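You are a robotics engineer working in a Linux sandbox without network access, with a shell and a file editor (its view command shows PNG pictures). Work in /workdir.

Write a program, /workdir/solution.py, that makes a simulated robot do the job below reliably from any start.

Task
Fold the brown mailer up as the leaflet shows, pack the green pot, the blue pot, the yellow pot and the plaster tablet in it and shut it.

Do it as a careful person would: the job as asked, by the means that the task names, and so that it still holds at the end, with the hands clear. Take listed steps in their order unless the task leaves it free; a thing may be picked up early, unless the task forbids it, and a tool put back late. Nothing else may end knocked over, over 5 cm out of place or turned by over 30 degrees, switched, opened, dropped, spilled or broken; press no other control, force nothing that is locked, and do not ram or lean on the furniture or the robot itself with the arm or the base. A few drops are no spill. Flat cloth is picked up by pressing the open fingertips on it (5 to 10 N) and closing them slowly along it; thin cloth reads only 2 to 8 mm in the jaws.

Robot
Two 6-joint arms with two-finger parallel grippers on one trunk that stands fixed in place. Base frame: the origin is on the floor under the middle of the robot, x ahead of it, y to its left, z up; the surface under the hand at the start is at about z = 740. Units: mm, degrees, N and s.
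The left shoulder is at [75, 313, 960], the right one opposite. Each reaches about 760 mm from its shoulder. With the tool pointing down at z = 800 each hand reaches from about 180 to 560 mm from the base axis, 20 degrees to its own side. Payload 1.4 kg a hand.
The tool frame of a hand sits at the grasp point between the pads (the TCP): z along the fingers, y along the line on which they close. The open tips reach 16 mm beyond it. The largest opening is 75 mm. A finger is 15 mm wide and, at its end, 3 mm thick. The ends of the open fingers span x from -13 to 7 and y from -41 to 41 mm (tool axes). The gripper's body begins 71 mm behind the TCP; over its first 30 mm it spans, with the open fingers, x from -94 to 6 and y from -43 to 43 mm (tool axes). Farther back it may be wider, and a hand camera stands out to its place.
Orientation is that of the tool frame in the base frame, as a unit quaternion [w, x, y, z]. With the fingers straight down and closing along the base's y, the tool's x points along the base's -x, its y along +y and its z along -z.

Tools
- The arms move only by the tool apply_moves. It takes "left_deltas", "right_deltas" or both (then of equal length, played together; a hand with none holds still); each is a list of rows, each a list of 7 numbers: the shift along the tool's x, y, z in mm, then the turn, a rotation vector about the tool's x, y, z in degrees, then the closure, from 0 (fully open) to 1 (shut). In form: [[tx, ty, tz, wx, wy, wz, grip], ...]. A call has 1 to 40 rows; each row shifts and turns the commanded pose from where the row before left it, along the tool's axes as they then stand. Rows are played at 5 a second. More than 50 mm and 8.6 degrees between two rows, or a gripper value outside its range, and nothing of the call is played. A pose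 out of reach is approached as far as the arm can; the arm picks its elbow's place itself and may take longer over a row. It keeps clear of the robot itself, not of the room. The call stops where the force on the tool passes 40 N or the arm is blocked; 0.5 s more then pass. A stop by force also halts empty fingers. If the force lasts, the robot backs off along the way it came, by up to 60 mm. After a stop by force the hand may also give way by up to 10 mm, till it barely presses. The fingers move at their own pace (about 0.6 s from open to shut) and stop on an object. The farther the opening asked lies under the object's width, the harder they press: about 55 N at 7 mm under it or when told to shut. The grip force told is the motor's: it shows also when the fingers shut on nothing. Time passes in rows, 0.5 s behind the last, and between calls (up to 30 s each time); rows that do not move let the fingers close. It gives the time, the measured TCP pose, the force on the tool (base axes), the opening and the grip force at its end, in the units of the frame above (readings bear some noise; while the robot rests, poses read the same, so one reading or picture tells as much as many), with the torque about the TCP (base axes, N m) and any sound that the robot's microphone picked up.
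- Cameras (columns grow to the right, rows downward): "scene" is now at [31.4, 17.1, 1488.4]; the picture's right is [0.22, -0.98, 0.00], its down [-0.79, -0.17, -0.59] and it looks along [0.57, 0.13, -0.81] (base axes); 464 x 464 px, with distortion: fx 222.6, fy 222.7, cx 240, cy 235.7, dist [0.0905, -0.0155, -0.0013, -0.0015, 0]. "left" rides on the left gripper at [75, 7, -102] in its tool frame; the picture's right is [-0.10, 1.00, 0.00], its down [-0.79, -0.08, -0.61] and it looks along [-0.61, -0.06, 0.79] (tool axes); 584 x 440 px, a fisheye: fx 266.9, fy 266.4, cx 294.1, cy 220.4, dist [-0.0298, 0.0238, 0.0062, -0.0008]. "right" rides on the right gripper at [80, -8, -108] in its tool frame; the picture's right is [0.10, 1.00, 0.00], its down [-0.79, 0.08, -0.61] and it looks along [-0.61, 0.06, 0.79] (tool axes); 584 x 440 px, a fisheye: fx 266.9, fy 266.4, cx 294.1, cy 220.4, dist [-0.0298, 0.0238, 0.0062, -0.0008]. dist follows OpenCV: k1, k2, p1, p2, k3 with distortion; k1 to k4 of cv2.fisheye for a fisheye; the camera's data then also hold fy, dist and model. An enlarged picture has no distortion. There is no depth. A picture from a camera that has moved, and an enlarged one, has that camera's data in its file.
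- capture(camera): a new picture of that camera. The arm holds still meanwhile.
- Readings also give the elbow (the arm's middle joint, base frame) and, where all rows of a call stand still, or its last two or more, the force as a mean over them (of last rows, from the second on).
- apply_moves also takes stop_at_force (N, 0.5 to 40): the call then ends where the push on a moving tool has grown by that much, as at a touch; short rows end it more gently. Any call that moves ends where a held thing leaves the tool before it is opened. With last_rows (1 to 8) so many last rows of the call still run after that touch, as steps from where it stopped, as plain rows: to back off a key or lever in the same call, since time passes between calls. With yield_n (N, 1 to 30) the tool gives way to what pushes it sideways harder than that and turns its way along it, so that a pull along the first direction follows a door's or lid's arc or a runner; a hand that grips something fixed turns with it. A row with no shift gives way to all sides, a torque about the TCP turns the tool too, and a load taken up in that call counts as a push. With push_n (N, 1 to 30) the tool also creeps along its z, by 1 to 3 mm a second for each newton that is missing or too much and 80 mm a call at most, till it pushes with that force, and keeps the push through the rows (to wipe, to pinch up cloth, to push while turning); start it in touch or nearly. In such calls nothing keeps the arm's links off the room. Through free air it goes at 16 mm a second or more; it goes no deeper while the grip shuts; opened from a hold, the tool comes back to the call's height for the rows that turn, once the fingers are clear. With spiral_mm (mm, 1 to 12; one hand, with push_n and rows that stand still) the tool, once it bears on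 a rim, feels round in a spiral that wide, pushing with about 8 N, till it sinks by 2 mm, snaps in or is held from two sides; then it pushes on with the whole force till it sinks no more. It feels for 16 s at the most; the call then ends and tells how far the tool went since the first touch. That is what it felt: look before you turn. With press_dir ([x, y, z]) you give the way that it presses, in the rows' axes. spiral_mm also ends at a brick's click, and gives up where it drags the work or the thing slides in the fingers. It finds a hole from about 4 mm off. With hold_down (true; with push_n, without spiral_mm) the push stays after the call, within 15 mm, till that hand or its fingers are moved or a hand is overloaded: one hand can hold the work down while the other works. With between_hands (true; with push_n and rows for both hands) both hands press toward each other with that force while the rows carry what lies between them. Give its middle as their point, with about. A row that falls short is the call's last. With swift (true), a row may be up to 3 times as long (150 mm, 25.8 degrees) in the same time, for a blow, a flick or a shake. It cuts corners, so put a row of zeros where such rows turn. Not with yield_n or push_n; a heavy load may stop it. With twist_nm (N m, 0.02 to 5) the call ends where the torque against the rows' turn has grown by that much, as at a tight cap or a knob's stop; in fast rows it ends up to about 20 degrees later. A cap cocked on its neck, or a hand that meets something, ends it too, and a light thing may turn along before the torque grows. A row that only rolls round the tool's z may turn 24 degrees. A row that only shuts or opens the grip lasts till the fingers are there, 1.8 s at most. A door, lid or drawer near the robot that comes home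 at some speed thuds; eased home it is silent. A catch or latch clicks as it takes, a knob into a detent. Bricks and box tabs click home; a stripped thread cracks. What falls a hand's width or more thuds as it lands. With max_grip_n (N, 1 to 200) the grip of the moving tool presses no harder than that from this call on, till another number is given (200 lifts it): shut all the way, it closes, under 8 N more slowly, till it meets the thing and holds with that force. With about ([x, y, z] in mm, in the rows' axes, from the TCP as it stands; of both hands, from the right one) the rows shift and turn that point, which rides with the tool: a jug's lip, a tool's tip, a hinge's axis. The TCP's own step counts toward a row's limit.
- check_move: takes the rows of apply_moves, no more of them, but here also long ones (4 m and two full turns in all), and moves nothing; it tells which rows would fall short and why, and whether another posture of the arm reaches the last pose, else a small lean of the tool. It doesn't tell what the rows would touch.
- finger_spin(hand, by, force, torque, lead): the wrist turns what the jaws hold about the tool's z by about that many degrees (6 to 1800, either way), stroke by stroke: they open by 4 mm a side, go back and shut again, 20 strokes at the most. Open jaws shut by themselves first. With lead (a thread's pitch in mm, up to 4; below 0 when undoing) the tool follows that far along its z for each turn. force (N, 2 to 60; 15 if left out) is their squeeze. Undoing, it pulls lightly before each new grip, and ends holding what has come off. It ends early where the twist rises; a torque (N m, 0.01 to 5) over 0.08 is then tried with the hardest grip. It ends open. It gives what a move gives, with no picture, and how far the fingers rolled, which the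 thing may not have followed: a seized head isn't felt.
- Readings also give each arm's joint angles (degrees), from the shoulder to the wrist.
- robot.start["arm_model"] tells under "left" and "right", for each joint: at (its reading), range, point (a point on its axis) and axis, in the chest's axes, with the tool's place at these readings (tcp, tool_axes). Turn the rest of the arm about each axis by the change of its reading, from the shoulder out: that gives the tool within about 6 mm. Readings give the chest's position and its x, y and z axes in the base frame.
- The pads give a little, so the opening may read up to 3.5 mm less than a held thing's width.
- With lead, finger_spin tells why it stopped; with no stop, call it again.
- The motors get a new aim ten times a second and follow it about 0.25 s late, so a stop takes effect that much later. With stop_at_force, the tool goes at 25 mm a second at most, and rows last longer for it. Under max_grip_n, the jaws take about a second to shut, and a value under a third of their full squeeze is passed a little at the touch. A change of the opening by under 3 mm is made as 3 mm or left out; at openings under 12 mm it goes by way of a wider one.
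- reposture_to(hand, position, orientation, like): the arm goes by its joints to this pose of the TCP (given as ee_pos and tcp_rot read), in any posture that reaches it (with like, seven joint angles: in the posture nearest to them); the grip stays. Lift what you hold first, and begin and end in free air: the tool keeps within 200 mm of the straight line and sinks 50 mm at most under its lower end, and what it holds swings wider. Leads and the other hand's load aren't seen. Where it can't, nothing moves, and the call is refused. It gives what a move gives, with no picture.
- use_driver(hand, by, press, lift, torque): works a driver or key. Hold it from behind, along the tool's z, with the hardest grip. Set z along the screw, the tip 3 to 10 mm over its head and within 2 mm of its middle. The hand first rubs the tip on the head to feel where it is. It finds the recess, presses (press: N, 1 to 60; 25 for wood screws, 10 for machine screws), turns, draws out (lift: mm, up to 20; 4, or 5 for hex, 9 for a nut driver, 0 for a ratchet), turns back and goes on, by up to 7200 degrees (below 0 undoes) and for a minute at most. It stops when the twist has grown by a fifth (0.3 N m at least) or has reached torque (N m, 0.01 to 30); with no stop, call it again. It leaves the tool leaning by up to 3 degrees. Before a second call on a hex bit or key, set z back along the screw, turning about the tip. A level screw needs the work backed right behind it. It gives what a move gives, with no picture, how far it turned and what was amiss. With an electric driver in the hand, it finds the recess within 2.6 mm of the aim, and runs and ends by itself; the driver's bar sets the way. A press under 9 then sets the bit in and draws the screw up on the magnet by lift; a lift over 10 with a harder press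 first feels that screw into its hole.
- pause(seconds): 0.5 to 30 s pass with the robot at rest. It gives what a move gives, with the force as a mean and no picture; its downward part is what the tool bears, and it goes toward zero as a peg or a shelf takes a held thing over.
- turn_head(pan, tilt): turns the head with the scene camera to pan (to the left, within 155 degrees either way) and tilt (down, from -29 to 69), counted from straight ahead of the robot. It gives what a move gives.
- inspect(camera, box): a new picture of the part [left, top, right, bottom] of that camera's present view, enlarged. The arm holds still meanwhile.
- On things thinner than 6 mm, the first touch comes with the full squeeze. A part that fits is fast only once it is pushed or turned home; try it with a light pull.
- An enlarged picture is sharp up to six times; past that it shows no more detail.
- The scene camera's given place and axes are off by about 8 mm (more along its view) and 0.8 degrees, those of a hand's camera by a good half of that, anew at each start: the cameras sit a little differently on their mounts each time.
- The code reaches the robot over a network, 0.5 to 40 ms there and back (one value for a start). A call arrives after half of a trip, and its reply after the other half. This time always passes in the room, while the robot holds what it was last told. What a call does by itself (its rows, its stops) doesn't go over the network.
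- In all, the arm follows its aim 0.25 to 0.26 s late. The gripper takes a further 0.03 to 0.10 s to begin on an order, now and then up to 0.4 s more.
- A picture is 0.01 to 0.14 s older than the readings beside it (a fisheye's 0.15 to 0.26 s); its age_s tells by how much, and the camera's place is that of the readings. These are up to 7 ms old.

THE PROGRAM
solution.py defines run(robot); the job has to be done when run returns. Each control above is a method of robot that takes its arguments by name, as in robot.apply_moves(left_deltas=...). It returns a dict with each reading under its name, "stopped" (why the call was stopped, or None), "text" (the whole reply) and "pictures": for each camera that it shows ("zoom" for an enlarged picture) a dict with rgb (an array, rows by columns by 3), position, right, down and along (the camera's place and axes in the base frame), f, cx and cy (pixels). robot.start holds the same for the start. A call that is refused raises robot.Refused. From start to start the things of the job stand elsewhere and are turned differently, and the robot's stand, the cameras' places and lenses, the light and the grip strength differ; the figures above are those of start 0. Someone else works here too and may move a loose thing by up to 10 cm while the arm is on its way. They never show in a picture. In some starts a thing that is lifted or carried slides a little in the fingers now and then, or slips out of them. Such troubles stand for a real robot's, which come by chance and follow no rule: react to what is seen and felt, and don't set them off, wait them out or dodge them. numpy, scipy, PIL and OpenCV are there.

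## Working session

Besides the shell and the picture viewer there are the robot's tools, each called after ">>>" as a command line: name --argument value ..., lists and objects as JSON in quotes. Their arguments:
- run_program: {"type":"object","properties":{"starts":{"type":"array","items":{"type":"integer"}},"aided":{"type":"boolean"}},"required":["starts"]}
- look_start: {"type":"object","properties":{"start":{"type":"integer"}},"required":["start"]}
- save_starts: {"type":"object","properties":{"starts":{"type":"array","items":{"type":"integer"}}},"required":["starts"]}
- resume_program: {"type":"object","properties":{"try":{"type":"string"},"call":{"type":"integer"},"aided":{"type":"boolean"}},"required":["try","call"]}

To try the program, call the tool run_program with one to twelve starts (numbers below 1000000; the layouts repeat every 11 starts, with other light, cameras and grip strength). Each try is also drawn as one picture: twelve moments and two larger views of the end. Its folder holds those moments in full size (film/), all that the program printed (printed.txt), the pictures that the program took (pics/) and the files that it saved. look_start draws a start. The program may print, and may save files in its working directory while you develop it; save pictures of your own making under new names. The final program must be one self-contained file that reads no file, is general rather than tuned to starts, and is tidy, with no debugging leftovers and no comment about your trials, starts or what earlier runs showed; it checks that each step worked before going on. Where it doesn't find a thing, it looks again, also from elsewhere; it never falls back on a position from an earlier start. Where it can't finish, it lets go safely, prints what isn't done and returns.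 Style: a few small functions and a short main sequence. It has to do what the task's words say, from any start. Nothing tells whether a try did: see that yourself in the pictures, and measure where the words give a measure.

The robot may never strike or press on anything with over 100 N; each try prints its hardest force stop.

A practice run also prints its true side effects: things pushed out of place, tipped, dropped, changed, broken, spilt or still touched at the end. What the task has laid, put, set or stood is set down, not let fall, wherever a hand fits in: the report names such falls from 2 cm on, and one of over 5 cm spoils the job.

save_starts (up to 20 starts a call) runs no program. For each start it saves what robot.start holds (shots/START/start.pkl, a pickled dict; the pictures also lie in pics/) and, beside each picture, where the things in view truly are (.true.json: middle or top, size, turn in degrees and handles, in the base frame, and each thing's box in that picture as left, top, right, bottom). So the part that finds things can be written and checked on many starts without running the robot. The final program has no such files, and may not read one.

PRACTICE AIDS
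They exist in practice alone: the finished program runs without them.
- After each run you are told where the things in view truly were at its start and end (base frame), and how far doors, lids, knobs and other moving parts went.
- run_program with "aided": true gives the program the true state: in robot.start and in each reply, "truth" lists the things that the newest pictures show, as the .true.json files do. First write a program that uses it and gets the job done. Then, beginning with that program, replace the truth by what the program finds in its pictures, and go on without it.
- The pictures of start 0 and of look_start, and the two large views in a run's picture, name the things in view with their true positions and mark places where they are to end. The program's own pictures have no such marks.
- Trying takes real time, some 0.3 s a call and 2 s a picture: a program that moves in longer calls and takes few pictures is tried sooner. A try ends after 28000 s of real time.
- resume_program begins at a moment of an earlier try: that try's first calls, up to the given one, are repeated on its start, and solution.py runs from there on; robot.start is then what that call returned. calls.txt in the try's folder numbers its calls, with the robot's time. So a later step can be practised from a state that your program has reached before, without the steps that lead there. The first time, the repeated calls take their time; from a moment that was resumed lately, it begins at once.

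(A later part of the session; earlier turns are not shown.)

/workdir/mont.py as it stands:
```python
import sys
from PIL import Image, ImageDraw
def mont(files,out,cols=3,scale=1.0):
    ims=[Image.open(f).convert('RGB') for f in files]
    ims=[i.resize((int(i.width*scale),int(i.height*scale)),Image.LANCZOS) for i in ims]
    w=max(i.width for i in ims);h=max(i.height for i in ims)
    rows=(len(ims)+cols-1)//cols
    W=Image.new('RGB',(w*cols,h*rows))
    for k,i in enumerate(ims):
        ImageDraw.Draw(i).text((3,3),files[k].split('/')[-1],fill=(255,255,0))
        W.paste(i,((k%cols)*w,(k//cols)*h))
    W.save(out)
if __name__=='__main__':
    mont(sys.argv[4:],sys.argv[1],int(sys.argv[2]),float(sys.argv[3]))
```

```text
truly, parts that move: brown mailer left inner wall turns from 90 (shut) to 0 (open) degrees: 0 at the start, 0 to 101.1 on the way, 84.1 at the end; brown mailer left wall top turns from 90 (shut) to 0 (open) degrees: 0 at the start, 0 to 98.4 on the way, 95 at the end; brown mailer left outer wall turns from 90 (shut) to 0 (open) degrees: -0 at the start, -1.9 to 90.8 on the way, 89.5 at the end; brown mailer left front ear turns from 90 (shut) to 0 (open) degrees: -0 at the start, -0 to 172 on the way, 89.4 at the end; brown mailer right front ear turns from 90 (shut) to 0 (open) degrees: -0 at the start, -0.7 to 172 on the way, 89.4 at the end; brown mailer left back ear turns from 90 (shut) to 0 (open) degrees: 0 at the start, -5.6 to 172 on the way, 89.4 at the end; brown mailer front wall turns from 90 (shut) to 0 (open) degrees: 0 at the start, 0 to 90.5 on the way, 89.6 at the end; brown mailer right outer wall turns from 90 (shut) to 0 (open) degrees: -0 at the start, -0 to 90.9 on the way, 89.5 at the end
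shutting the lid: the lid does not come down
shutting the lid: a place is out of reach
shutting the lid: a place is out of reach
shutting the lid: a place is out of reach
Not done: shutting the lid

start 80: the program ran to its end; ended at 813 s after 552 calls; force stops 0; side effects: none; picture: runs/094_start80/film.png
truly, at the start (base frame, mm): brown mailer middle [546.0, 142.0, 741.0], turned 94.0 degrees; green pot middle [653.0, 343.0, 754.0], turned 71.0 degrees; brown mailer inside top [542.0, 141.0, 743.0], turned 94.0 degrees; blue pot middle [538.0, 375.0, 754.0], turned 69.0 degrees; yellow pot middle [485.0, -148.0, 754.0], turned -66.0 degrees; plaster tablet middle [590.0, -258.0, 750.0], turned 106.0 degrees; brown mailer right lid wing middle [391.0, 241.0, 741.0], turned to 0.0 degrees (shut 90.0, open 0.0); brown mailer tuck flap middle [330.0, 126.0, 741.0], turned to -0.0 degrees (shut 90.0, open 0.0); brown mailer lid middle [399.0, 131.0, 741.0], turned to -0.0 degrees (shut 90.0, open 0.0); brown mailer right back ear middle [465.0, 257.0, 741.0], turned to 0.0 degrees (shut 90.0, open 0.0); brown mailer back wall middle [472.0, 136.0, 741.0], turned to -0.0 degrees (shut 90.0, open 0.0); brown mailer right outer wall middle [537.0, 270.0, 741.0], turned to -0.0 degrees (shut 90.0, open 0.0); brown mailer right wall top middle [535.0, 299.0, 741.0], turned to 0.0 degrees (shut 90.0, open 0.0); brown mailer right inner wall middle [533.0, 327.0, 741.0], turned to 0.0 degrees (shut 90.0, open 0.0); brown mailer left lid wing middle [406.0, 21.0, 741.0], turned to 0.0 degrees (shut 90.0, open 0.0); tall blue weir middle [550.0, -400.0, 784.0], turned -90.0 degrees
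truly, at the end (base frame, mm): brown mailer middle [433.0, 39.0, 741.0], turned -90.0 degrees; brown mailer inside top [437.0, 38.0, 743.0], turned -90.0 degrees; blue pot middle [430.0, 18.0, 757.0], turned -30.0 degrees; yellow pot middle [433.0, 54.0, 757.0], turned 4.0 degrees; plaster tablet middle [433.0, 94.0, 753.0], turned 176.0 degrees; tall blue weir middle [550.0, -400.0, 784.0], turned -90.0 degrees; middle yellow weir middle [550.0, -440.0, 779.0], turned -90.0 degrees; low green weir middle [550.0, -360.0, 774.0], turned -90.0 degrees; trap lid middle [438.0, -595.0, 753.0], turned -90.0 degrees; brown mailer left wall top middle [433.0, 139.0, 793.0], turned to 81.1 degrees (shut 90.0, open 0.0); brown mailer left front ear middle [405.0, 139.0, 766.0], turned to 89.4 degrees (shut 90.0, open 0.0); brown mailer left outer wall middle [433.0, 142.0, 767.0], turned to 89.5 degrees (shut 90.0, open 0.0); brown mailer left inner wall middle [433.0, 135.0, 769.0], turned to 98.0 degrees (shut 90.0, open 0.0); brown mailer left lid wing middle [434.0, 128.0, 772.0], turned to 98.5 degrees (shut 90.0, open 0.0); brown mailer right wall top middle [432.0, -62.0, 793.0], turned to 80.5 degrees (shut 90.0, open 0.0); brown mailer right front ear middle [404.0, -62.0, 766.0], turned to 89.4 degrees (shut 90.0, open 0.0)
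truly, parts that move: brown mailer right lid wing turns from 90 (shut) to 0 (open) degrees: 0 at the start, -0.3 to 169.4 on the way, 98 at the end; brown mailer tuck flap turns from 90 (shut) to 0 (open) degrees: -0 at the start, -1.3 to 129 on the way, 88.2 at the end; brown mailer lid turns from 90 (shut) to 0 (open) degrees: -0 at the start, -0.9 to 91.4 on the way, 91.3 at the end; brown mailer right back ear turns from 90 (shut) to 0 (open) degrees: 0 at the start, 0 to 172 on the way, 89.4 at the end; brown mailer back wall turns from 90 (shut) to 0 (open) degrees: -0 at the start, -0 to 140.2 on the way, 91.4 at the end; brown mailer right outer wall turns from 90 (shut) to 0 (open) degrees: -0 at the start, -0 to 92.5 on the way, 89.5 at the end; brown mailer right wall top turns from 90 (shut) to 0 (open) degrees: 0 at the start, 0 to 98.1 on the way, 80.5 at the end; brown mailer right inner wall turns from 90 (shut) to 0 (open) degrees: 0 at the start, -0.1 to 101.1 on the way, 98.6 at the end
The mailer is folded, packed and shut.

start 81: the program ran to its end; ended at 555 s after 279 calls; force stops 0; side effects: none; picture: runs/094_start81/film.png
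truly, at the start (base frame, mm): brown mailer middle [490.0, 81.0, 741.0], turned -116.0 degrees; green pot middle [663.0, 235.0, 754.0], turned -34.0 degrees; brown mailer inside top [494.0, 79.0, 743.0], turned -116.0 degrees; blue pot middle [499.0, 378.0, 754.0], turned 138.0 degrees; yellow pot middle [496.0, -136.0, 754.0], turned -46.0 degrees; plaster tablet middle [512.0, -251.0, 750.0], turned 88.0 degrees; brown mailer right inner wall middle [407.0, -85.0, 741.0], turned to 0.0 degrees (shut 90.0, open 0.0); brown mailer right wall top middle [420.0, -60.0, 741.0], turned to 0.0 degrees (shut 90.0, open 0.0); brown mailer right front ear middle [371.0, 5.0, 741.0], turned to -0.0 degrees (shut 90.0, open 0.0); brown mailer right outer wall middle [433.0, -34.0, 741.0], turned to -0.0 degrees (shut 90.0, open 0.0); brown mailer right back ear middle [502.0, -60.0, 741.0], turned to 0.0 degrees (shut 90.0, open 0.0); brown mailer front wall middle [424.0, 114.0, 741.0], turned to 0.0 degrees (shut 90.0, open 0.0); brown mailer left front ear middle [479.0, 222.0, 741.0], turned to -0.0 degrees (shut 90.0, open 0.0); brown mailer right lid wing middle [573.0, -84.0, 741.0], turned to 0.0 degrees (shut 90.0, open 0.0); brown mailer back wall middle [557.0, 48.0, 741.0], turned to -0.0 degrees (shut 90.0, open 0.0); brown mailer left outer wall middle [548.0, 196.0, 741.0], turned to -0.0 degrees (shut 90.0, open 0.0)
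truly, at the end (base frame, mm): brown mailer middle [416.0, 31.0, 790.0], turned -107.0 degrees; green pot middle [424.0, 357.0, 754.0], turned -20.0 degrees; blue pot middle [499.0, 378.0, 754.0], turned 138.0 degrees; yellow pot middle [437.0, -296.0, 754.0], turned -65.0 degrees; plaster tablet middle [512.0, -251.0, 750.0], turned 88.0 degrees; brown mailer left front ear middle [428.0, 154.0, 855.0], turned to 1.2 degrees (shut 90.0, open 0.0); brown mailer right inner wall middle [359.0, -146.0, 790.0], turned to 0.0 degrees (shut 90.0, open 0.0); brown mailer left inner wall middle [469.0, 209.0, 790.0], turned to 0.4 degrees (shut 90.0, open 0.0); trap lid middle [488.0, -545.0, 753.0], turned -90.0 degrees; brown mailer left wall top middle [461.0, 182.0, 790.0], turned to 0.6 degrees (shut 90.0, open 0.0); brown mailer right wall top middle [368.0, -119.0, 790.0], turned to 0.7 degrees (shut 90.0, open 0.0); brown mailer right front ear middle [355.0, -77.0, 854.0], turned to -0.9 degrees (shut 90.0, open 0.0); brown mailer left outer wall middle [453.0, 154.0, 790.0], turned to -2.5 degrees (shut 90.0, open 0.0); middle yellow weir middle [600.0, -390.0, 779.0], turned -90.0 degrees; tall blue weir middle [600.0, -350.0, 784.0], turned -90.0 degrees; brown mailer right outer wall middle [377.0, -92.0, 790.0], turned to -0.7 degrees (shut 90.0, open 0.0)
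truly, parts that move: brown mailer right inner wall turns from 90 (shut) to 0 (open) degrees: 0 at the start, 0 to 0 on the way, 0 at the end; brown mailer right wall top turns from 90 (shut) to 0 (open) degrees: 0 at the start, 0 to 1 on the way, 0.7 at the end; brown mailer right front ear turns from 90 (shut) to 0 (open) degrees: -0 at the start, -8.1 to -0 on the way, -0.9 at the end; brown mailer right outer wall turns from 90 (shut) to 0 (open) degrees: -0 at the start, -1.3 to 1.7 on the way, -0.7 at the end; brown mailer right back ear turns from 90 (shut) to 0 (open) degrees: 0 at the start, 0 to 0.5 on the way, 0.5 at the end; brown mailer front wall turns from 90 (shut) to 0 (open) degrees: 0 at the start, -83.2 to 10.8 on the way, -40.1 at the end; brown mailer left front ear turns from 90 (shut) to 0 (open) degrees: -0 at the start, -0 to 1.2 on the way, 1.2 at the end; brown mailer right lid wing turns from 90 (shut) to 0 (open) degrees: 0 at the start, 0 to 0.4 on the way, 0.4 at the end
raising the front and back walls: the front edge did not come up
raising the front and back walls: the front edge did not come up
raising the front and back walls: the front edge did not come up
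raising the front and back walls: stopped in row 7 (left hand): the arm was blocked; the commanded pose is now the measured one
Not done: raising the front and back walls; folding the right ears in; creasing the right wall; folding the left ears in; rolling the right wall over; rolling the left wall over; packing the green pot; packing the blue pot; packing the yellow pot; packing the plaster tablet; folding the right wing; shutting the lid

start 82: the program ran to its end; ended at 699 s after 411 calls; force stops 0; side effects: none; picture: runs/094_start82/film.png
truly, at the start (base frame, mm): brown mailer middle [441.0, -25.0, 741.0], turned -90.0 degrees; green pot middle [515.0, 218.0, 754.0], turned 84.0 degrees; brown mailer inside top [445.0, -25.0, 743.0], turned -90.0 degrees; blue pot middle [615.0, 246.0, 754.0], turned -45.0 degrees; yellow pot middle [630.0, -264.0, 754.0], turned -81.0 degrees; plaster tablet middle [435.0, -302.0, 750.0], turned -66.0 degrees; brown mailer right front ear middle [367.0, -146.0, 741.0], turned to -0.0 degrees (shut 90.0, open 0.0); brown mailer front wall middle [366.0, -25.0, 741.0], turned to 0.0 degrees (shut 90.0, open 0.0); brown mailer right outer wall middle [441.0, -154.0, 741.0], turned to -0.0 degrees (shut 90.0, open 0.0); brown mailer right wall top middle [440.0, -183.0, 741.0], turned to 0.0 degrees (shut 90.0, open 0.0); brown mailer right inner wall middle [440.0, -211.0, 741.0], turned to 0.0 degrees (shut 90.0, open 0.0); brown mailer right back ear middle [514.0, -147.0, 741.0], turned to 0.0 degrees (shut 90.0, open 0.0); brown mailer back wall middle [515.0, -26.0, 741.0], turned to -0.0 degrees (shut 90.0, open 0.0); brown mailer left front ear middle [368.0, 96.0, 741.0], turned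 to -0.0 degrees (shut 90.0, open 0.0); brown mailer left outer wall middle [441.0, 104.0, 741.0], turned to -0.0 degrees (shut 90.0, open 0.0); brown mailer right lid wing middle [589.0, -136.0, 741.0], turned to 0.0 degrees (shut 90.0, open 0.0)
truly, at the end (base frame, mm): brown mailer middle [399.0, -8.0, 741.0], turned -89.0 degrees; brown mailer inside top [403.0, -8.0, 743.0], turned -89.0 degrees; yellow pot middle [395.0, 3.0, 757.0], turned -3.0 degrees; plaster tablet middle [401.0, 38.0, 753.0], turned -1.0 degrees; low green weir middle [550.0, -410.0, 774.0], turned -90.0 degrees; tall blue weir middle [550.0, -450.0, 784.0], turned -90.0 degrees; middle yellow weir middle [550.0, -490.0, 779.0], turned -90.0 degrees; brown mailer right wall top middle [401.0, -108.0, 793.0], turned to 84.2 degrees (shut 90.0, open 0.0); brown mailer right front ear middle [372.0, -109.0, 766.0], turned to 89.4 degrees (shut 90.0, open 0.0); brown mailer right outer wall middle [401.0, -112.0, 767.0], turned to 89.5 degrees (shut 90.0, open 0.0); brown mailer right inner wall middle [401.0, -105.0, 768.0], turned to 95.0 degrees (shut 90.0, open 0.0); brown mailer right lid wing middle [401.0, -98.0, 772.0], turned to 96.1 degrees (shut 90.0, open 0.0); trap lid middle [438.0, -645.0, 753.0], turned -90.0 degrees; brown mailer left wall top middle [397.0, 92.0, 793.0], turned to 82.8 degrees (shut 90.0, open 0.0); brown mailer left front ear middle [369.0, 92.0, 766.0], turned to 89.4 degrees (shut 90.0, open 0.0); brown mailer left outer wall middle [397.0, 95.0, 767.0], turned to 89.5 degrees (shut 90.0, open 0.0)
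truly, parts that move: brown mailer right front ear turns from 90 (shut) to 0 (open) degrees: -0 at the start, -0.7 to 172 on the way, 89.4 at the end; brown mailer front wall turns from 90 (shut) to 0 (open) degrees: 0 at the start, 0 to 90.2 on the way, 89 at the end; brown mailer right outer wall turns from 90 (shut) to 0 (open) degrees: -0 at the start, -0 to 90.9 on the way, 89.5 at the end; brown mailer right wall top turns from 90 (shut) to 0 (open) degrees: 0 at the start, 0 to 97.2 on the way, 84.2 at the end; brown mailer right inner wall turns from 90 (shut) to 0 (open) degrees: 0 at the start, 0 to 107.9 on the way, 95 at the end; brown mailer right back ear turns from 90 (shut) to 0 (open) degrees: 0 at the start, 0 to 170.8 on the way, 89.4 at the end; brown mailer back wall turns from 90 (shut) to 0 (open) degrees: -0 at the start, -0 to 140.4 on the way, 91.5 at the end; brown mailer left front ear turns from 90 (shut) to 0 (open) degrees: -0 at the start, -0 to 172 on the way, 89.4 at the end
The mailer is folded, packed and shut.

start 83: the program ran to its end; ended at 721 s after 407 calls; force stops 0; side effects: none; picture: runs/094_start83/film.png
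truly, at the start (base frame, mm): brown mailer middle [400.0, -27.0, 741.0], turned -118.0 degrees; green pot middle [348.0, 265.0, 754.0], turned 46.0 degrees; brown mailer inside top [404.0, -28.0, 743.0], turned -118.0 degrees; blue pot middle [561.0, 302.0, 754.0], turned 134.0 degrees; yellow pot middle [297.0, -377.0, 754.0], turned 50.0 degrees; plaster tablet middle [426.0, -240.0, 750.0], turned -130.0 degrees; brown mailer right outer wall middle [340.0, -140.0, 741.0], turned to -0.0 degrees (shut 90.0, open 0.0); brown mailer right wall top middle [326.0, -166.0, 741.0], turned to 0.0 degrees (shut 90.0, open 0.0); brown mailer right front ear middle [279.0, -99.0, 741.0], turned to -0.0 degrees (shut 90.0, open 0.0); brown mailer right inner wall middle [313.0, -191.0, 741.0], turned to 0.0 degrees (shut 90.0, open 0.0); brown mailer left front ear middle [392.0, 115.0, 741.0], turned to -0.0 degrees (shut 90.0, open 0.0); brown mailer front wall middle [334.0, 8.0, 741.0], turned to 0.0 degrees (shut 90.0, open 0.0); brown mailer right back ear middle [408.0, -168.0, 741.0], turned to 0.0 degrees (shut 90.0, open 0.0); brown mailer left outer wall middle [461.0, 87.0, 741.0], turned to -0.0 degrees (shut 90.0, open 0.0); brown mailer left wall top middle [474.0, 113.0, 741.0], turned to 0.0 degrees (shut 90.0, open 0.0); brown mailer back wall middle [466.0, -62.0, 741.0], turned to -0.0 degrees (shut 90.0, open 0.0)
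truly, at the end (base frame, mm): brown mailer middle [402.0, 0.0, 741.0], turned -99.0 degrees; brown mailer inside top [406.0, -1.0, 743.0], turned -99.0 degrees; tall blue weir middle [450.0, -450.0, 784.0], turned -90.0 degrees; low green weir middle [450.0, -410.0, 774.0], turned -90.0 degrees; middle yellow weir middle [450.0, -490.0, 779.0], turned -90.0 degrees; trap lid middle [338.0, -645.0, 753.0], turned -90.0 degrees; brown mailer right wall top middle [387.0, -99.0, 793.0], turned to 85.8 degrees (shut 90.0, open 0.0); brown mailer right outer wall middle [387.0, -103.0, 767.0], turned to 89.5 degrees (shut 90.0, open 0.0); brown mailer left wall top middle [417.0, 99.0, 793.0], turned to 86.6 degrees (shut 90.0, open 0.0); brown mailer right inner wall middle [388.0, -96.0, 768.0], turned to 93.4 degrees (shut 90.0, open 0.0); brown mailer right lid wing middle [389.0, -89.0, 772.0], turned to 96.4 degrees (shut 90.0, open 0.0); brown mailer left outer wall middle [418.0, 102.0, 767.0], turned to 89.4 degrees (shut 90.0, open 0.0); brown mailer left inner wall middle [417.0, 95.0, 768.0], turned to 92.6 degrees (shut 90.0, open 0.0); brown mailer left lid wing middle [416.0, 87.0, 772.0], turned to 100.6 degrees (shut 90.0, open 0.0); trap tank middle [520.0, -659.0, 792.0], turned -90.0 degrees; plate middle [630.0, 640.0, 831.0], turned 90.0 degrees
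truly, parts that move: brown mailer right outer wall turns from 90 (shut) to 0 (open) degrees: -0 at the start, -0 to 90.8 on the way, 89.5 at the end; brown mailer right wall top turns from 90 (shut) to 0 (open) degrees: 0 at the start, 0 to 97.8 on the way, 85.8 at the end; brown mailer right front ear turns from 90 (shut) to 0 (open) degrees: -0 at the start, -0.7 to 172 on the way, 89.4 at the end; brown mailer right inner wall turns from 90 (shut) to 0 (open) degrees: 0 at the start, 0 to 108.6 on the way, 93.4 at the end; brown mailer left front ear turns from 90 (shut) to 0 (open) degrees: -0 at the start, -0 to 172 on the way, 89.4 at the end; brown mailer front wall turns from 90 (shut) to 0 (open) degrees: 0 at the start, 0 to 89.9 on the way, 89 at the end; brown mailer right back ear turns from 90 (shut) to 0 (open) degrees: 0 at the start, 0 to 172 on the way, 89.4 at the end; brown mailer left outer wall turns from 90 (shut) to 0 (open) degrees: -0 at the start, -1.7 to 90.8 on the way, 89.4 at the end
shutting the lid: the lid is not shut
The mailer is folded, packed and shut.

start 84: the program ran to its end; ended at 786 s after 506 calls; force stops 0; side effects: none; picture: runs/094_start84/film.png
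truly, at the start (base frame, mm): brown mailer middle [482.0, 59.0, 741.0], turned 135.0 degrees; green pot middle [510.0, 243.0, 754.0], turned 5.0 degrees; brown mailer inside top [479.0, 57.0, 743.0], turned 135.0 degrees; blue pot middle [625.0, 227.0, 754.0], turned -115.0 degrees; yellow pot middle [387.0, -287.0, 754.0], turned 50.0 degrees; plaster tablet middle [548.0, -275.0, 750.0], turned -179.0 degrees; brown mailer right inner wall middle [349.0, 190.0, 741.0], turned to 0.0 degrees (shut 90.0, open 0.0); brown mailer right wall top middle [369.0, 170.0, 741.0], turned to 0.0 degrees (shut 90.0, open 0.0); brown mailer right back ear middle [344.0, 92.0, 741.0], turned to 0.0 degrees (shut 90.0, open 0.0); brown mailer right outer wall middle [390.0, 150.0, 741.0], turned to -0.0 degrees (shut 90.0, open 0.0); brown mailer tuck flap middle [329.0, -95.0, 741.0], turned to -0.0 degrees (shut 90.0, open 0.0); brown mailer right lid wing middle [299.0, 31.0, 741.0], turned to 0.0 degrees (shut 90.0, open 0.0); brown mailer lid middle [378.0, -46.0, 741.0], turned to -0.0 degrees (shut 90.0, open 0.0); brown mailer right front ear middle [447.0, 196.0, 741.0], turned to -0.0 degrees (shut 90.0, open 0.0); brown mailer back wall middle [429.0, 6.0, 741.0], turned to -0.0 degrees (shut 90.0, open 0.0); brown mailer left lid wing middle [456.0, -123.0, 741.0], turned to 0.0 degrees (shut 90.0, open 0.0)
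truly, at the end (base frame, mm): brown mailer middle [411.0, -46.0, 741.0], turned -95.0 degrees; brown mailer inside top [415.0, -46.0, 743.0], turned -95.0 degrees; blue pot middle [411.0, -67.0, 757.0], turned 163.0 degrees; yellow pot middle [409.0, -31.0, 757.0], turned 131.0 degrees; plaster tablet middle [417.0, 5.0, 753.0], turned 175.0 degrees; low green weir middle [550.0, -460.0, 774.0], turned -90.0 degrees; tall blue weir middle [550.0, -500.0, 784.0], turned -90.0 degrees; brown mailer right wall top middle [402.0, -145.0, 793.0], turned to 84.9 degrees (shut 90.0, open 0.0); brown mailer right front ear middle [373.0, -143.0, 766.0], turned to 89.4 degrees (shut 90.0, open 0.0); brown mailer right outer wall middle [401.0, -149.0, 767.0], turned to 89.5 degrees (shut 90.0, open 0.0); brown mailer right inner wall middle [402.0, -142.0, 768.0], turned to 94.2 degrees (shut 90.0, open 0.0); middle yellow weir middle [550.0, -540.0, 779.0], turned -90.0 degrees; brown mailer right lid wing middle [403.0, -136.0, 772.0], turned to 93.5 degrees (shut 90.0, open 0.0); trap lid middle [438.0, -695.0, 753.0], turned -90.0 degrees; brown mailer left wall top middle [421.0, 54.0, 793.0], turned to 79.4 degrees (shut 90.0, open 0.0); brown mailer left front ear middle [393.0, 57.0, 766.0], turned to 89.4 degrees (shut 90.0, open 0.0)
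truly, parts that move: brown mailer right inner wall turns from 90 (shut) to 0 (open) degrees: 0 at the start, 0 to 106.2 on the way, 94.2 at the end; brown mailer right wall top turns from 90 (shut) to 0 (open) degrees: 0 at the start, 0 to 96.9 on the way, 84.9 at the end; brown mailer right back ear turns from 90 (shut) to 0 (open) degrees: 0 at the start, 0 to 170.4 on the way, 89.4 at the end; brown mailer right outer wall turns from 90 (shut) to 0 (open) degrees: -0 at the start, -0 to 92.7 on the way, 89.5 at the end; brown mailer tuck flap turns from 90 (shut) to 0 (open) degrees: -0 at the start, -0.9 to 131.6 on the way, 88.2 at the end; brown mailer right lid wing turns from 90 (shut) to 0 (open) degrees: 0 at the start, 0 to 162.4 on the way, 93.5 at the end; brown mailer lid turns from 90 (shut) to 0 (open) degrees: -0 at the start, -1.5 to 91.3 on the way, 91.3 at the end; brown mailer right front ear turns from 90 (shut) to 0 (open) degrees: -0 at the start, -0.6 to 172 on the way, 89.4 at the end
The mailer is folded, packed and shut.

start 85: the program ran to its end; ended at 697 s after 396 calls; force stops 0; side effects: none; picture: runs/094_start85/film.png
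truly, at the start (base frame, mm): brown mailer middle [362.0, 94.0, 741.0], turned -127.0 degrees; green pot middle [273.0, 293.0, 754.0], turned 148.0 degrees; brown mailer inside top [365.0, 92.0, 743.0], turned -127.0 degrees; blue pot middle [394.0, 297.0, 754.0], turned 88.0 degrees; yellow pot middle [589.0, -264.0, 754.0], turned 10.0 degrees; plaster tablet middle [337.0, -213.0, 750.0], turned 156.0 degrees; brown mailer right inner wall middle [251.0, -55.0, 741.0], turned to 0.0 degrees (shut 90.0, open 0.0); brown mailer right wall top middle [267.0, -33.0, 741.0], turned to 0.0 degrees (shut 90.0, open 0.0); brown mailer right outer wall middle [285.0, -9.0, 741.0], turned to -0.0 degrees (shut 90.0, open 0.0); brown mailer right back ear middle [348.0, -46.0, 741.0], turned to 0.0 degrees (shut 90.0, open 0.0); brown mailer right front ear middle [231.0, 41.0, 741.0], turned to -0.0 degrees (shut 90.0, open 0.0); brown mailer front wall middle [302.0, 139.0, 741.0], turned to 0.0 degrees (shut 90.0, open 0.0); brown mailer right lid wing middle [415.0, -83.0, 741.0], turned to 0.0 degrees (shut 90.0, open 0.0); brown mailer left front ear middle [375.0, 235.0, 741.0], turned to -0.0 degrees (shut 90.0, open 0.0); brown mailer left outer wall middle [438.0, 198.0, 741.0], turned to -0.0 degrees (shut 90.0, open 0.0); brown mailer back wall middle [421.0, 50.0, 741.0], turned to -0.0 degrees (shut 90.0, open 0.0)
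truly, at the end (base frame, mm): brown mailer middle [398.0, 19.0, 741.0], turned -96.0 degrees; brown mailer inside top [402.0, 18.0, 743.0], turned -96.0 degrees; yellow pot middle [401.0, 32.0, 757.0], turned 87.0 degrees; plaster tablet middle [406.0, 71.0, 753.0], turned 174.0 degrees; tall blue weir middle [450.0, -400.0, 784.0], turned -90.0 degrees; middle yellow weir middle [450.0, -440.0, 779.0], turned -90.0 degrees; low green weir middle [450.0, -360.0, 774.0], turned -90.0 degrees; trap lid middle [338.0, -595.0, 753.0], turned -90.0 degrees; brown mailer left wall top middle [408.0, 118.0, 793.0], turned to 80.9 degrees (shut 90.0, open 0.0); brown mailer left front ear middle [380.0, 121.0, 766.0], turned to 89.4 degrees (shut 90.0, open 0.0); brown mailer left outer wall middle [409.0, 121.0, 767.0], turned to 89.5 degrees (shut 90.0, open 0.0); brown mailer left inner wall middle [408.0, 114.0, 769.0], turned to 98.2 degrees (shut 90.0, open 0.0); brown mailer left lid wing middle [408.0, 107.0, 772.0], turned to 99.4 degrees (shut 90.0, open 0.0); trap tank middle [520.0, -608.0, 792.0], turned -90.0 degrees; brown mailer right wall top middle [387.0, -81.0, 793.0], turned to 81.2 degrees (shut 90.0, open 0.0); brown mailer right front ear middle [359.0, -78.0, 766.0], turned to 89.4 degrees (shut 90.0, open 0.0)
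truly, parts that move: brown mailer right inner wall turns from 90 (shut) to 0 (open) degrees: 0 at the start, 0 to 109.6 on the way, 97.9 at the end; brown mailer right wall top turns from 90 (shut) to 0 (open) degrees: 0 at the start, 0 to 94.5 on the way, 81.2 at the end; brown mailer right outer wall turns from 90 (shut) to 0 (open) degrees: -0 at the start, -0 to 90.9 on the way, 89.5 at the end; brown mailer right back ear turns from 90 (shut) to 0 (open) degrees: 0 at the start, 0 to 172 on the way, 89.4 at the end; brown mailer right front ear turns from 90 (shut) to 0 (open) degrees: -0 at the start, -0.4 to 172 on the way, 89.4 at the end; brown mailer front wall turns from 90 (shut) to 0 (open) degrees: 0 at the start, 0 to 89.8 on the way, 89.1 at the end; brown mailer right lid wing turns from 90 (shut) to 0 (open) degrees: 0 at the start, -0.1 to 169.2 on the way, 97.2 at the end; brown mailer left front ear turns from 90 (shut) to 0 (open) degrees: -0 at the start, -0 to 172 on the way, 89.4 at the end
The mailer is folded, packed and shut.

start 86: the program ran to its end; ended at 723 s after 423 calls; force stops 0; side effects: none; picture: runs/094_start86/film.png
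truly, at the start (base frame, mm): brown mailer middle [374.0, 130.0, 741.0], turned -73.0 degrees; green pot middle [276.0, 379.0, 754.0], turned 16.0 degrees; brown mailer inside top [378.0, 131.0, 743.0], turned -73.0 degrees; blue pot middle [415.0, 406.0, 754.0], turned 127.0 degrees; yellow pot middle [312.0, -233.0, 754.0], turned 88.0 degrees; plaster tablet middle [337.0, -110.0, 750.0], turned -118.0 degrees; brown mailer left inner wall middle [321.0, 308.0, 741.0], turned to 0.0 degrees (shut 90.0, open 0.0); brown mailer left wall top middle [329.0, 281.0, 741.0], turned to 0.0 degrees (shut 90.0, open 0.0); brown mailer right front ear middle [339.0, -7.0, 741.0], turned to -0.0 degrees (shut 90.0, open 0.0); brown mailer left back ear middle [409.0, 267.0, 741.0], turned to 0.0 degrees (shut 90.0, open 0.0); brown mailer left outer wall middle [337.0, 254.0, 741.0], turned to -0.0 degrees (shut 90.0, open 0.0); brown mailer front wall middle [303.0, 109.0, 741.0], turned to 0.0 degrees (shut 90.0, open 0.0); brown mailer left lid wing middle [484.0, 278.0, 741.0], turned to 0.0 degrees (shut 90.0, open 0.0); brown mailer right outer wall middle [411.0, 7.0, 741.0], turned to -0.0 degrees (shut 90.0, open 0.0); brown mailer left front ear middle [269.0, 225.0, 741.0], turned to -0.0 degrees (shut 90.0, open 0.0); brown mailer right wall top middle [419.0, -21.0, 741.0], turned to 0.0 degrees (shut 90.0, open 0.0)
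truly, at the end (base frame, mm): brown mailer middle [423.0, 22.0, 741.0], turned -96.0 degrees; brown mailer inside top [427.0, 21.0, 743.0], turned -96.0 degrees; blue pot middle [426.0, 1.0, 757.0], turned 15.0 degrees; yellow pot middle [427.0, 38.0, 757.0], turned 111.0 degrees; plaster tablet middle [432.0, 73.0, 753.0], turned -10.0 degrees; middle yellow weir middle [450.0, -390.0, 779.0], turned -90.0 degrees; tall blue weir middle [450.0, -350.0, 784.0], turned -90.0 degrees; trap lid middle [338.0, -545.0, 753.0], turned -90.0 degrees; low green weir middle [443.0, -312.0, 774.0], turned -90.0 degrees; trap tank middle [520.0, -558.0, 792.0], turned -90.0 degrees; brown mailer left wall top middle [434.0, 121.0, 793.0], turned to 84.0 degrees (shut 90.0, open 0.0); brown mailer left outer wall middle [435.0, 125.0, 767.0], turned to 89.5 degrees (shut 90.0, open 0.0); brown mailer left inner wall middle [434.0, 118.0, 769.0], turned to 95.2 degrees (shut 90.0, open 0.0); brown mailer left lid wing middle [434.0, 110.0, 772.0], turned to 100.3 degrees (shut 90.0, open 0.0); brown mailer right wall top middle [412.0, -78.0, 793.0], turned to 81.0 degrees (shut 90.0, open 0.0); brown mailer right front ear middle [384.0, -74.0, 766.0], turned to 89.4 degrees (shut 90.0, open 0.0)
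truly, parts that move: brown mailer left inner wall turns from 90 (shut) to 0 (open) degrees: 0 at the start, 0 to 103 on the way, 95.2 at the end; brown mailer left wall top turns from 90 (shut) to 0 (open) degrees: 0 at the start, 0 to 98.4 on the way, 84 at the end; brown mailer right front ear turns from 90 (shut) to 0 (open) degrees: -0 at the start, -0.7 to 172 on the way, 89.4 at the end; brown mailer left back ear turns from 90 (shut) to 0 (open) degrees: 0 at the start, -5.9 to 172 on the way, 89.4 at the end; brown mailer left outer wall turns from 90 (shut) to 0 (open) degrees: -0 at the start, -1.8 to 90.8 on the way, 89.5 at the end; brown mailer front wall turns from 90 (shut) to 0 (open) degrees: 0 at the start, 0 to 90.5 on the way, 89.1 at the end; brown mailer left lid wing turns from 90 (shut) to 0 (open) degrees: 0 at the start, -0.3 to 168.2 on the way, 100.3 at the end; brown mailer right outer wall turns from 90 (shut) to 0 (open) degrees: -0 at the start, -0 to 92.8 on the way, 89.5 at the end
The mailer is folded, packed and shut.

start 87: the program ran to its end; ended at 915 s after 560 calls; force stops 0; side effects: none; picture: runs/094_start87/film.png
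truly, at the start (base frame, mm): brown mailer middle [557.0, -10.0, 741.0], turned 61.0 degrees; green pot middle [452.0, 253.0, 754.0], turned 21.0 degrees; brown mailer inside top [553.0, -8.0, 743.0], turned 61.0 degrees; blue pot middle [337.0, 216.0, 754.0], turned 168.0 degrees; yellow pot middle [463.0, -280.0, 754.0], turned 83.0 degrees; plaster tablet middle [375.0, -225.0, 750.0], turned -108.0 degrees; brown mailer tuck flap middle [367.0, 96.0, 741.0], turned to -0.0 degrees (shut 90.0, open 0.0); brown mailer lid middle [428.0, 62.0, 741.0], turned to -0.0 degrees (shut 90.0, open 0.0); brown mailer left lid wing middle [374.0, -34.0, 741.0], turned to 0.0 degrees (shut 90.0, open 0.0); brown mailer right lid wing middle [481.0, 158.0, 741.0], turned to 0.0 degrees (shut 90.0, open 0.0); brown mailer back wall middle [492.0, 26.0, 741.0], turned to -0.0 degrees (shut 90.0, open 0.0); brown mailer left back ear middle [434.0, -80.0, 741.0], turned to 0.0 degrees (shut 90.0, open 0.0); brown mailer right back ear middle [552.0, 131.0, 741.0], turned to 0.0 degrees (shut 90.0, open 0.0); brown mailer left inner wall middle [466.0, -172.0, 741.0], turned to 0.0 degrees (shut 90.0, open 0.0); brown mailer left wall top middle [480.0, -148.0, 741.0], turned to 0.0 degrees (shut 90.0, open 0.0); brown mailer left outer wall middle [494.0, -123.0, 741.0], turned to -0.0 degrees (shut 90.0, open 0.0)
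truly, at the end (base frame, mm): brown mailer middle [415.0, -34.0, 741.0], turned -98.0 degrees; brown mailer inside top [419.0, -35.0, 743.0], turned -98.0 degrees; yellow pot middle [415.0, -22.0, 757.0], turned 159.0 degrees; plaster tablet middle [421.0, 13.0, 753.0], turned -7.0 degrees; low green weir middle [500.0, -460.0, 774.0], turned -90.0 degrees; tall blue weir middle [500.0, -500.0, 784.0], turned -90.0 degrees; middle yellow weir middle [500.0, -540.0, 779.0], turned -90.0 degrees; brown mailer right wall top middle [402.0, -134.0, 793.0], turned to 85.1 degrees (shut 90.0, open 0.0); brown mailer right front ear middle [374.0, -130.0, 766.0], turned to 89.4 degrees (shut 90.0, open 0.0); brown mailer right outer wall middle [402.0, -137.0, 767.0], turned to 89.5 degrees (shut 90.0, open 0.0); brown mailer right inner wall middle [403.0, -130.0, 768.0], turned to 94.1 degrees (shut 90.0, open 0.0); brown mailer right lid wing middle [404.0, -124.0, 772.0], turned to 95.5 degrees (shut 90.0, open 0.0); trap lid middle [388.0, -695.0, 753.0], turned -90.0 degrees; brown mailer left wall top middle [429.0, 65.0, 793.0], turned to 80.5 degrees (shut 90.0, open 0.0); brown mailer left outer wall middle [429.0, 68.0, 767.0], turned to 89.5 degrees (shut 90.0, open 0.0); brown mailer left inner wall middle [428.0, 61.0, 769.0], turned to 98.6 degrees (shut 90.0, open 0.0)
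truly, parts that move: brown mailer tuck flap turns from 90 (shut) to 0 (open) degrees: -0 at the start, -1.2 to 127.2 on the way, 88.2 at the end; brown mailer lid turns from 90 (shut) to 0 (open) degrees: -0 at the start, -1.5 to 91.3 on the way, 91.3 at the end; brown mailer left lid wing turns from 90 (shut) to 0 (open) degrees: 0 at the start, -0.1 to 167.3 on the way, 101.2 at the end; brown mailer right lid wing turns from 90 (shut) to 0 (open) degrees: 0 at the start, 0 to 165.7 on the way, 95.5 at the end; brown mailer back wall turns from 90 (shut) to 0 (open) degrees: -0 at the start, -0.1 to 140.1 on the way, 91.5 at the end; brown mailer left back ear turns from 90 (shut) to 0 (open) degrees: 0 at the start, -5.5 to 172 on the way, 89.4 at the end; brown mailer right back ear turns from 90 (shut) to 0 (open) degrees: 0 at the start, 0 to 168.8 on the way, 89.4 at the end; brown mailer left inner wall turns from 90 (shut) to 0 (open) degrees: 0 at the start, 0 to 109.6 on the way, 98.6 at the end
shutting the lid: stopped in row 1 (left hand): the held thing left the tool; the commanded pose is now the measured one
The mailer is folded, packed and shut.
```

```bash
cd /workdir; for s in 78 79; do ls runs/094_start$s/pics | grep png | tail -60 | tr '\n' ' '; echo; done; cat runs/094_start79/calls.txt | tail -75 | awk '{printf "%s %s %s; ", $1,$2,$4}'
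```

```text
368_left.png 369_zoom.png 372_zoom.png 374_right.png 375_zoom.png 383_zoom.png 384_zoom.png 387_right.png 388_zoom.png 391_zoom.png 393_left.png 394_zoom.png 404_right.png 405_zoom.png 419_right.png 420_zoom.png 429_right.png 430_zoom.png 432_left.png 433_zoom.png 438_right.png 439_zoom.png 444_right.png 445_zoom.png 460_zoom.png 462_left.png 463_zoom.png 466_right.png 467_zoom.png 471_right.png 472_zoom.png 473_right.png 476_left.png 477_zoom.png 478_scene.png 479_zoom.png 499_zoom.png 501_left.png 502_zoom.png 506_right.png 507_zoom.png 510_right.png 511_zoom.png 512_right.png 515_left.png 516_zoom.png 517_scene.png 518_zoom.png 538_zoom.png 540_left.png 541_zoom.png 545_right.png 546_zoom.png 549_right.png 550_zoom.png 551_right.png 554_left.png 555_zoom.png 556_scene.png 557_zoom.png 
333_left.png 334_zoom.png 337_zoom.png 339_right.png 340_zoom.png 349_zoom.png 350_zoom.png 352_right.png 353_zoom.png 356_zoom.png 359_left.png 360_zoom.png 369_right.png 370_zoom.png 384_right.png 385_zoom.png 393_right.png 394_zoom.png 396_left.png 397_zoom.png 402_right.png 403_zoom.png 409_right.png 410_zoom.png 422_zoom.png 424_left.png 425_zoom.png 429_right.png 430_zoom.png 433_right.png 434_zoom.png 435_right.png 438_left.png 439_zoom.png 440_scene.png 441_zoom.png 449_zoom.png 451_left.png 452_zoom.png 455_right.png 456_zoom.png 460_right.png 461_zoom.png 462_right.png 465_left.png 466_zoom.png 467_scene.png 468_zoom.png 476_zoom.png 478_left.png 479_zoom.png 482_right.png 483_zoom.png 487_right.png 488_zoom.png 489_right.png 492_left.png 493_zoom.png 494_scene.png 495_zoom.png 
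380 657.0 inspect; 381 669.7 apply_moves; 382 673.9 apply_moves; 383 674.2 capture; 384 674.2 inspect; 385 686.6 apply_moves; 386 691.1 apply_moves; 387 691.4 capture; 388 691.5 inspect; 389 691.9 capture; 390 696.4 apply_moves; 391 701.8 apply_moves; 392 702.1 capture; 393 702.1 inspect; 394 702.2 capture; 395 702.3 inspect; 396 705.2 apply_moves; 397 706.0 reposture_to; 398 706.8 reposture_to; 399 707.5 reposture_to; 400 710.2 apply_moves; 401 715.1 apply_moves; 402 715.8 reposture_to; 403 715.8 inspect; 404 721.0 apply_moves; 405 721.3 capture; 406 721.3 inspect; 407 733.6 apply_moves; 408 736.9 apply_moves; 409 737.2 capture; 410 737.2 inspect; 411 748.4 apply_moves; 412 752.9 apply_moves; 413 753.2 capture; 414 753.2 inspect; 415 753.6 capture; 416 758.2 apply_moves; 417 763.5 apply_moves; 418 763.8 capture; 419 763.9 inspect; 420 764.0 capture; 421 764.0 inspect; 422 766.8 apply_moves; 423 767.6 reposture_to; 424 768.3 reposture_to; 425 769.1 reposture_to; 426 771.8 apply_moves; 427 776.7 apply_moves; 428 777.4 reposture_to; 429 777.4 inspect; 430 782.2 apply_moves; 431 782.5 capture; 432 782.6 inspect; 433 793.6 apply_moves; 434 797.0 apply_moves; 435 797.2 capture; 436 797.3 inspect; 437 807.9 apply_moves; 438 812.4 apply_moves; 439 812.7 capture; 440 812.8 inspect; 441 813.1 capture; 442 817.7 apply_moves; 443 823.2 apply_moves; 444 823.5 capture; 445 823.6 inspect; 446 823.7 capture; 447 823.7 inspect; 448 826.7 apply_moves; 449 827.6 reposture_to; 450 828.3 reposture_to; 451 829.0 reposture_to; 452 831.7 apply_moves; 453 836.9 apply_moves; 454 837.6 reposture_to; 
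```

```bash
cd /workdir; a=runs/094_start78/pics; b=runs/094_start79/pics; python3 mont.py m.png 4 .7 $a/432_left.png $a/433_zoom.png $a/438_right.png $a/444_right.png $a/439_zoom.png $a/445_zoom.png $a/460_zoom.png $a/462_left.png $b/396_left.png $b/397_zoom.png $b/402_right.png $b/409_right.png $b/403_zoom.png $b/410_zoom.png $b/422_zoom.png $b/424_left.png
```

```text
(no output)
```

View /workdir/m.png

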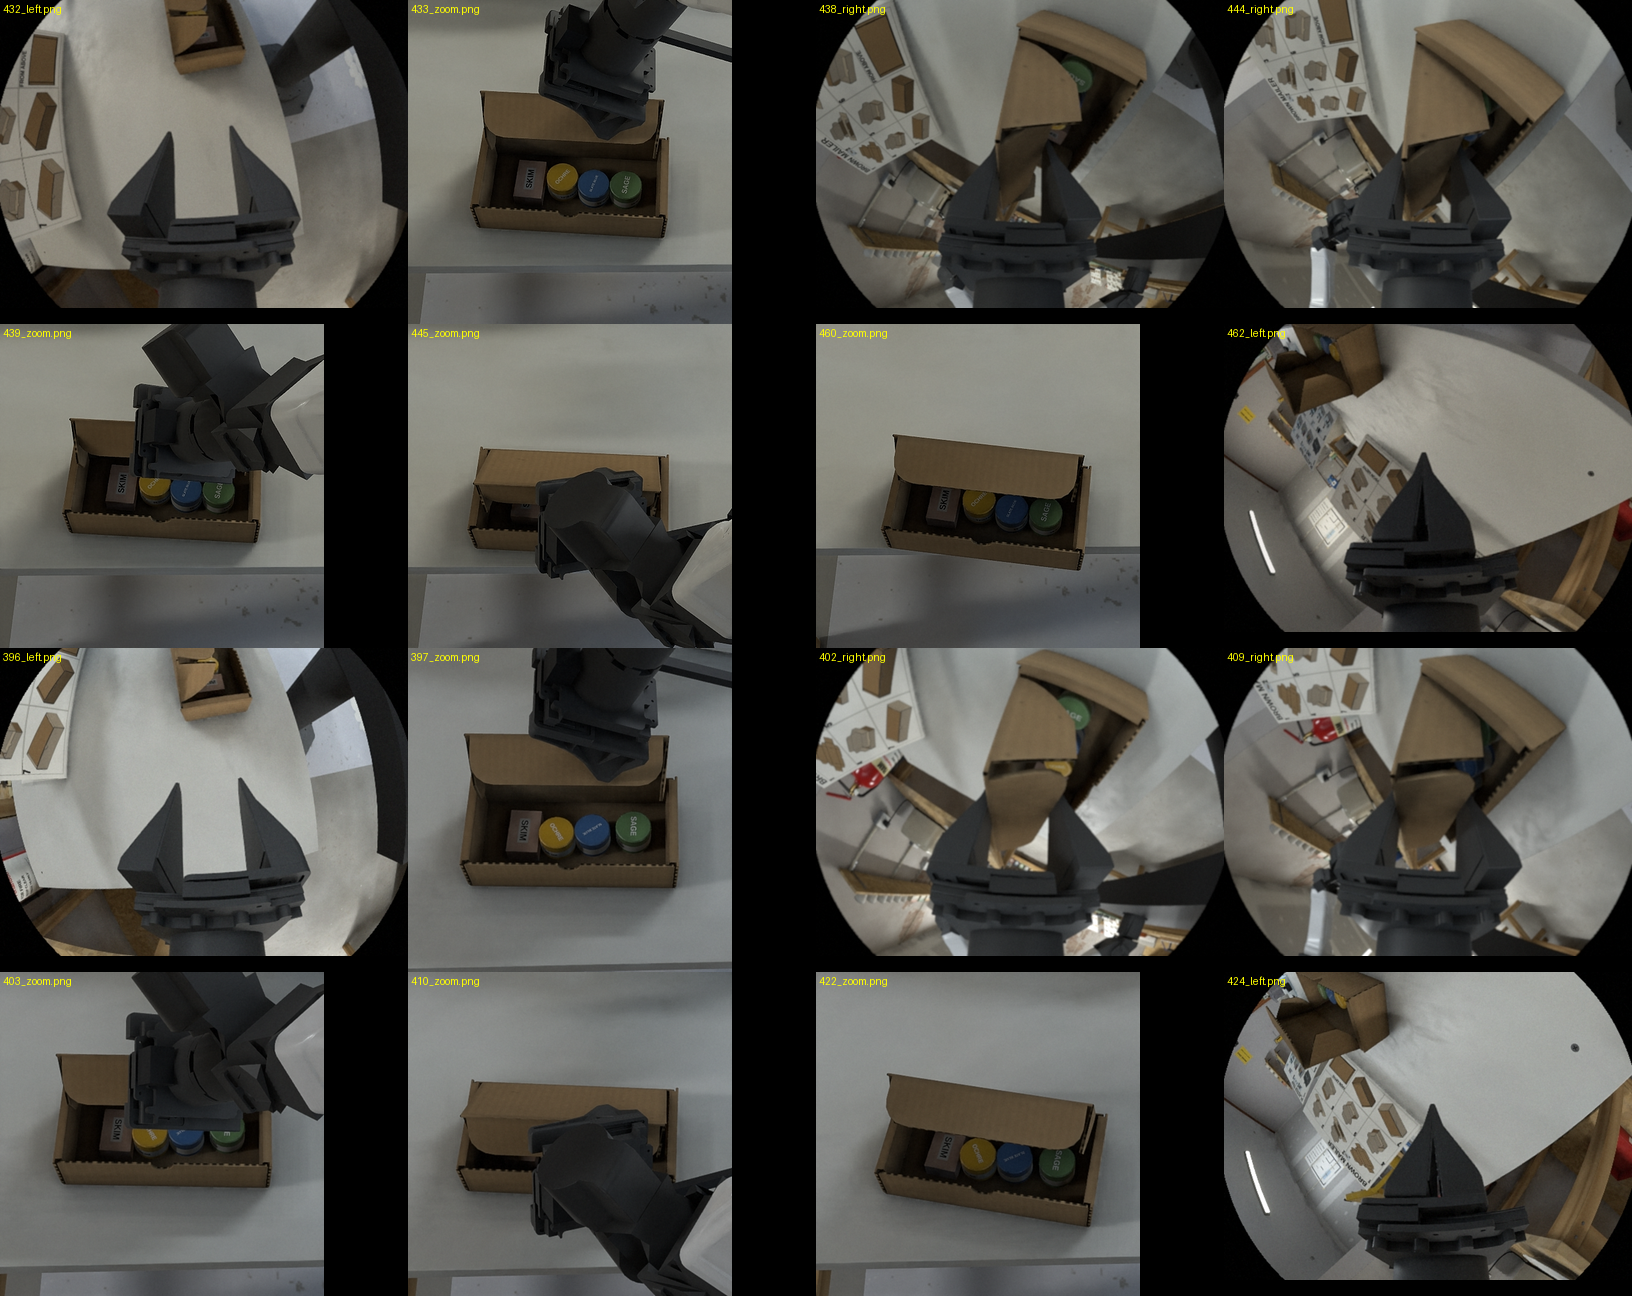

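```bash
cd /workdir; cat > t46.py <<'E'
import sys,glob,os,cv2,numpy as np
ims=[]
def tail(s):
    d=f'runs/094_start{s}/pics'; fs=sorted(os.listdir(d)); fs=[f for f in fs if f.endswith('png')]
    # pattern: left,zoom,right,zoom,right,zoom at the first lowering
    lefts=[i for i,f in enumerate(fs) if 'left' in f and i+5<len(fs) and [g[4:-4] for g in fs[i:i+6]]==['left','zoom','right','zoom','right','zoom'] and int(f[:3])>370 and 4<int(fs[i+2][:3])-int(f[:3])<8 and 4<int(fs[i+4][:3])-int(fs[i+2][:3])<9]
    i=lefts[0]; return [f'{d}/{fs[i+k]}' for k in (0,1,3,5)]
rows=[]
for s in sys.argv[1:]:
    r=[]
    for k,f in enumerate(tail(s)):
        im=cv2.imread(f)
        im=cv2.resize(im[0:130,200:400],(400,260),interpolation=cv2.INTER_CUBIC) if k==0 else cv2.resize(im[90:350,50:300],(385,400),interpolation=cv2.INTER_CUBIC)
        c=np.zeros((400,400,3),np.uint8); c[:im.shape[0],:im.shape[1]]=np.uint8(255*(im/255.)**.7); cv2.putText(c,f'{s} {f[-13:-4]}',(3,14),0,.5,(0,255,255),1); r.append(c)
    rows.append(np.hstack(r))
cv2.imwrite('m.png',np.vstack(rows))
E
python3 t46.py 78 79 77 80
```

```text
(no output)
```

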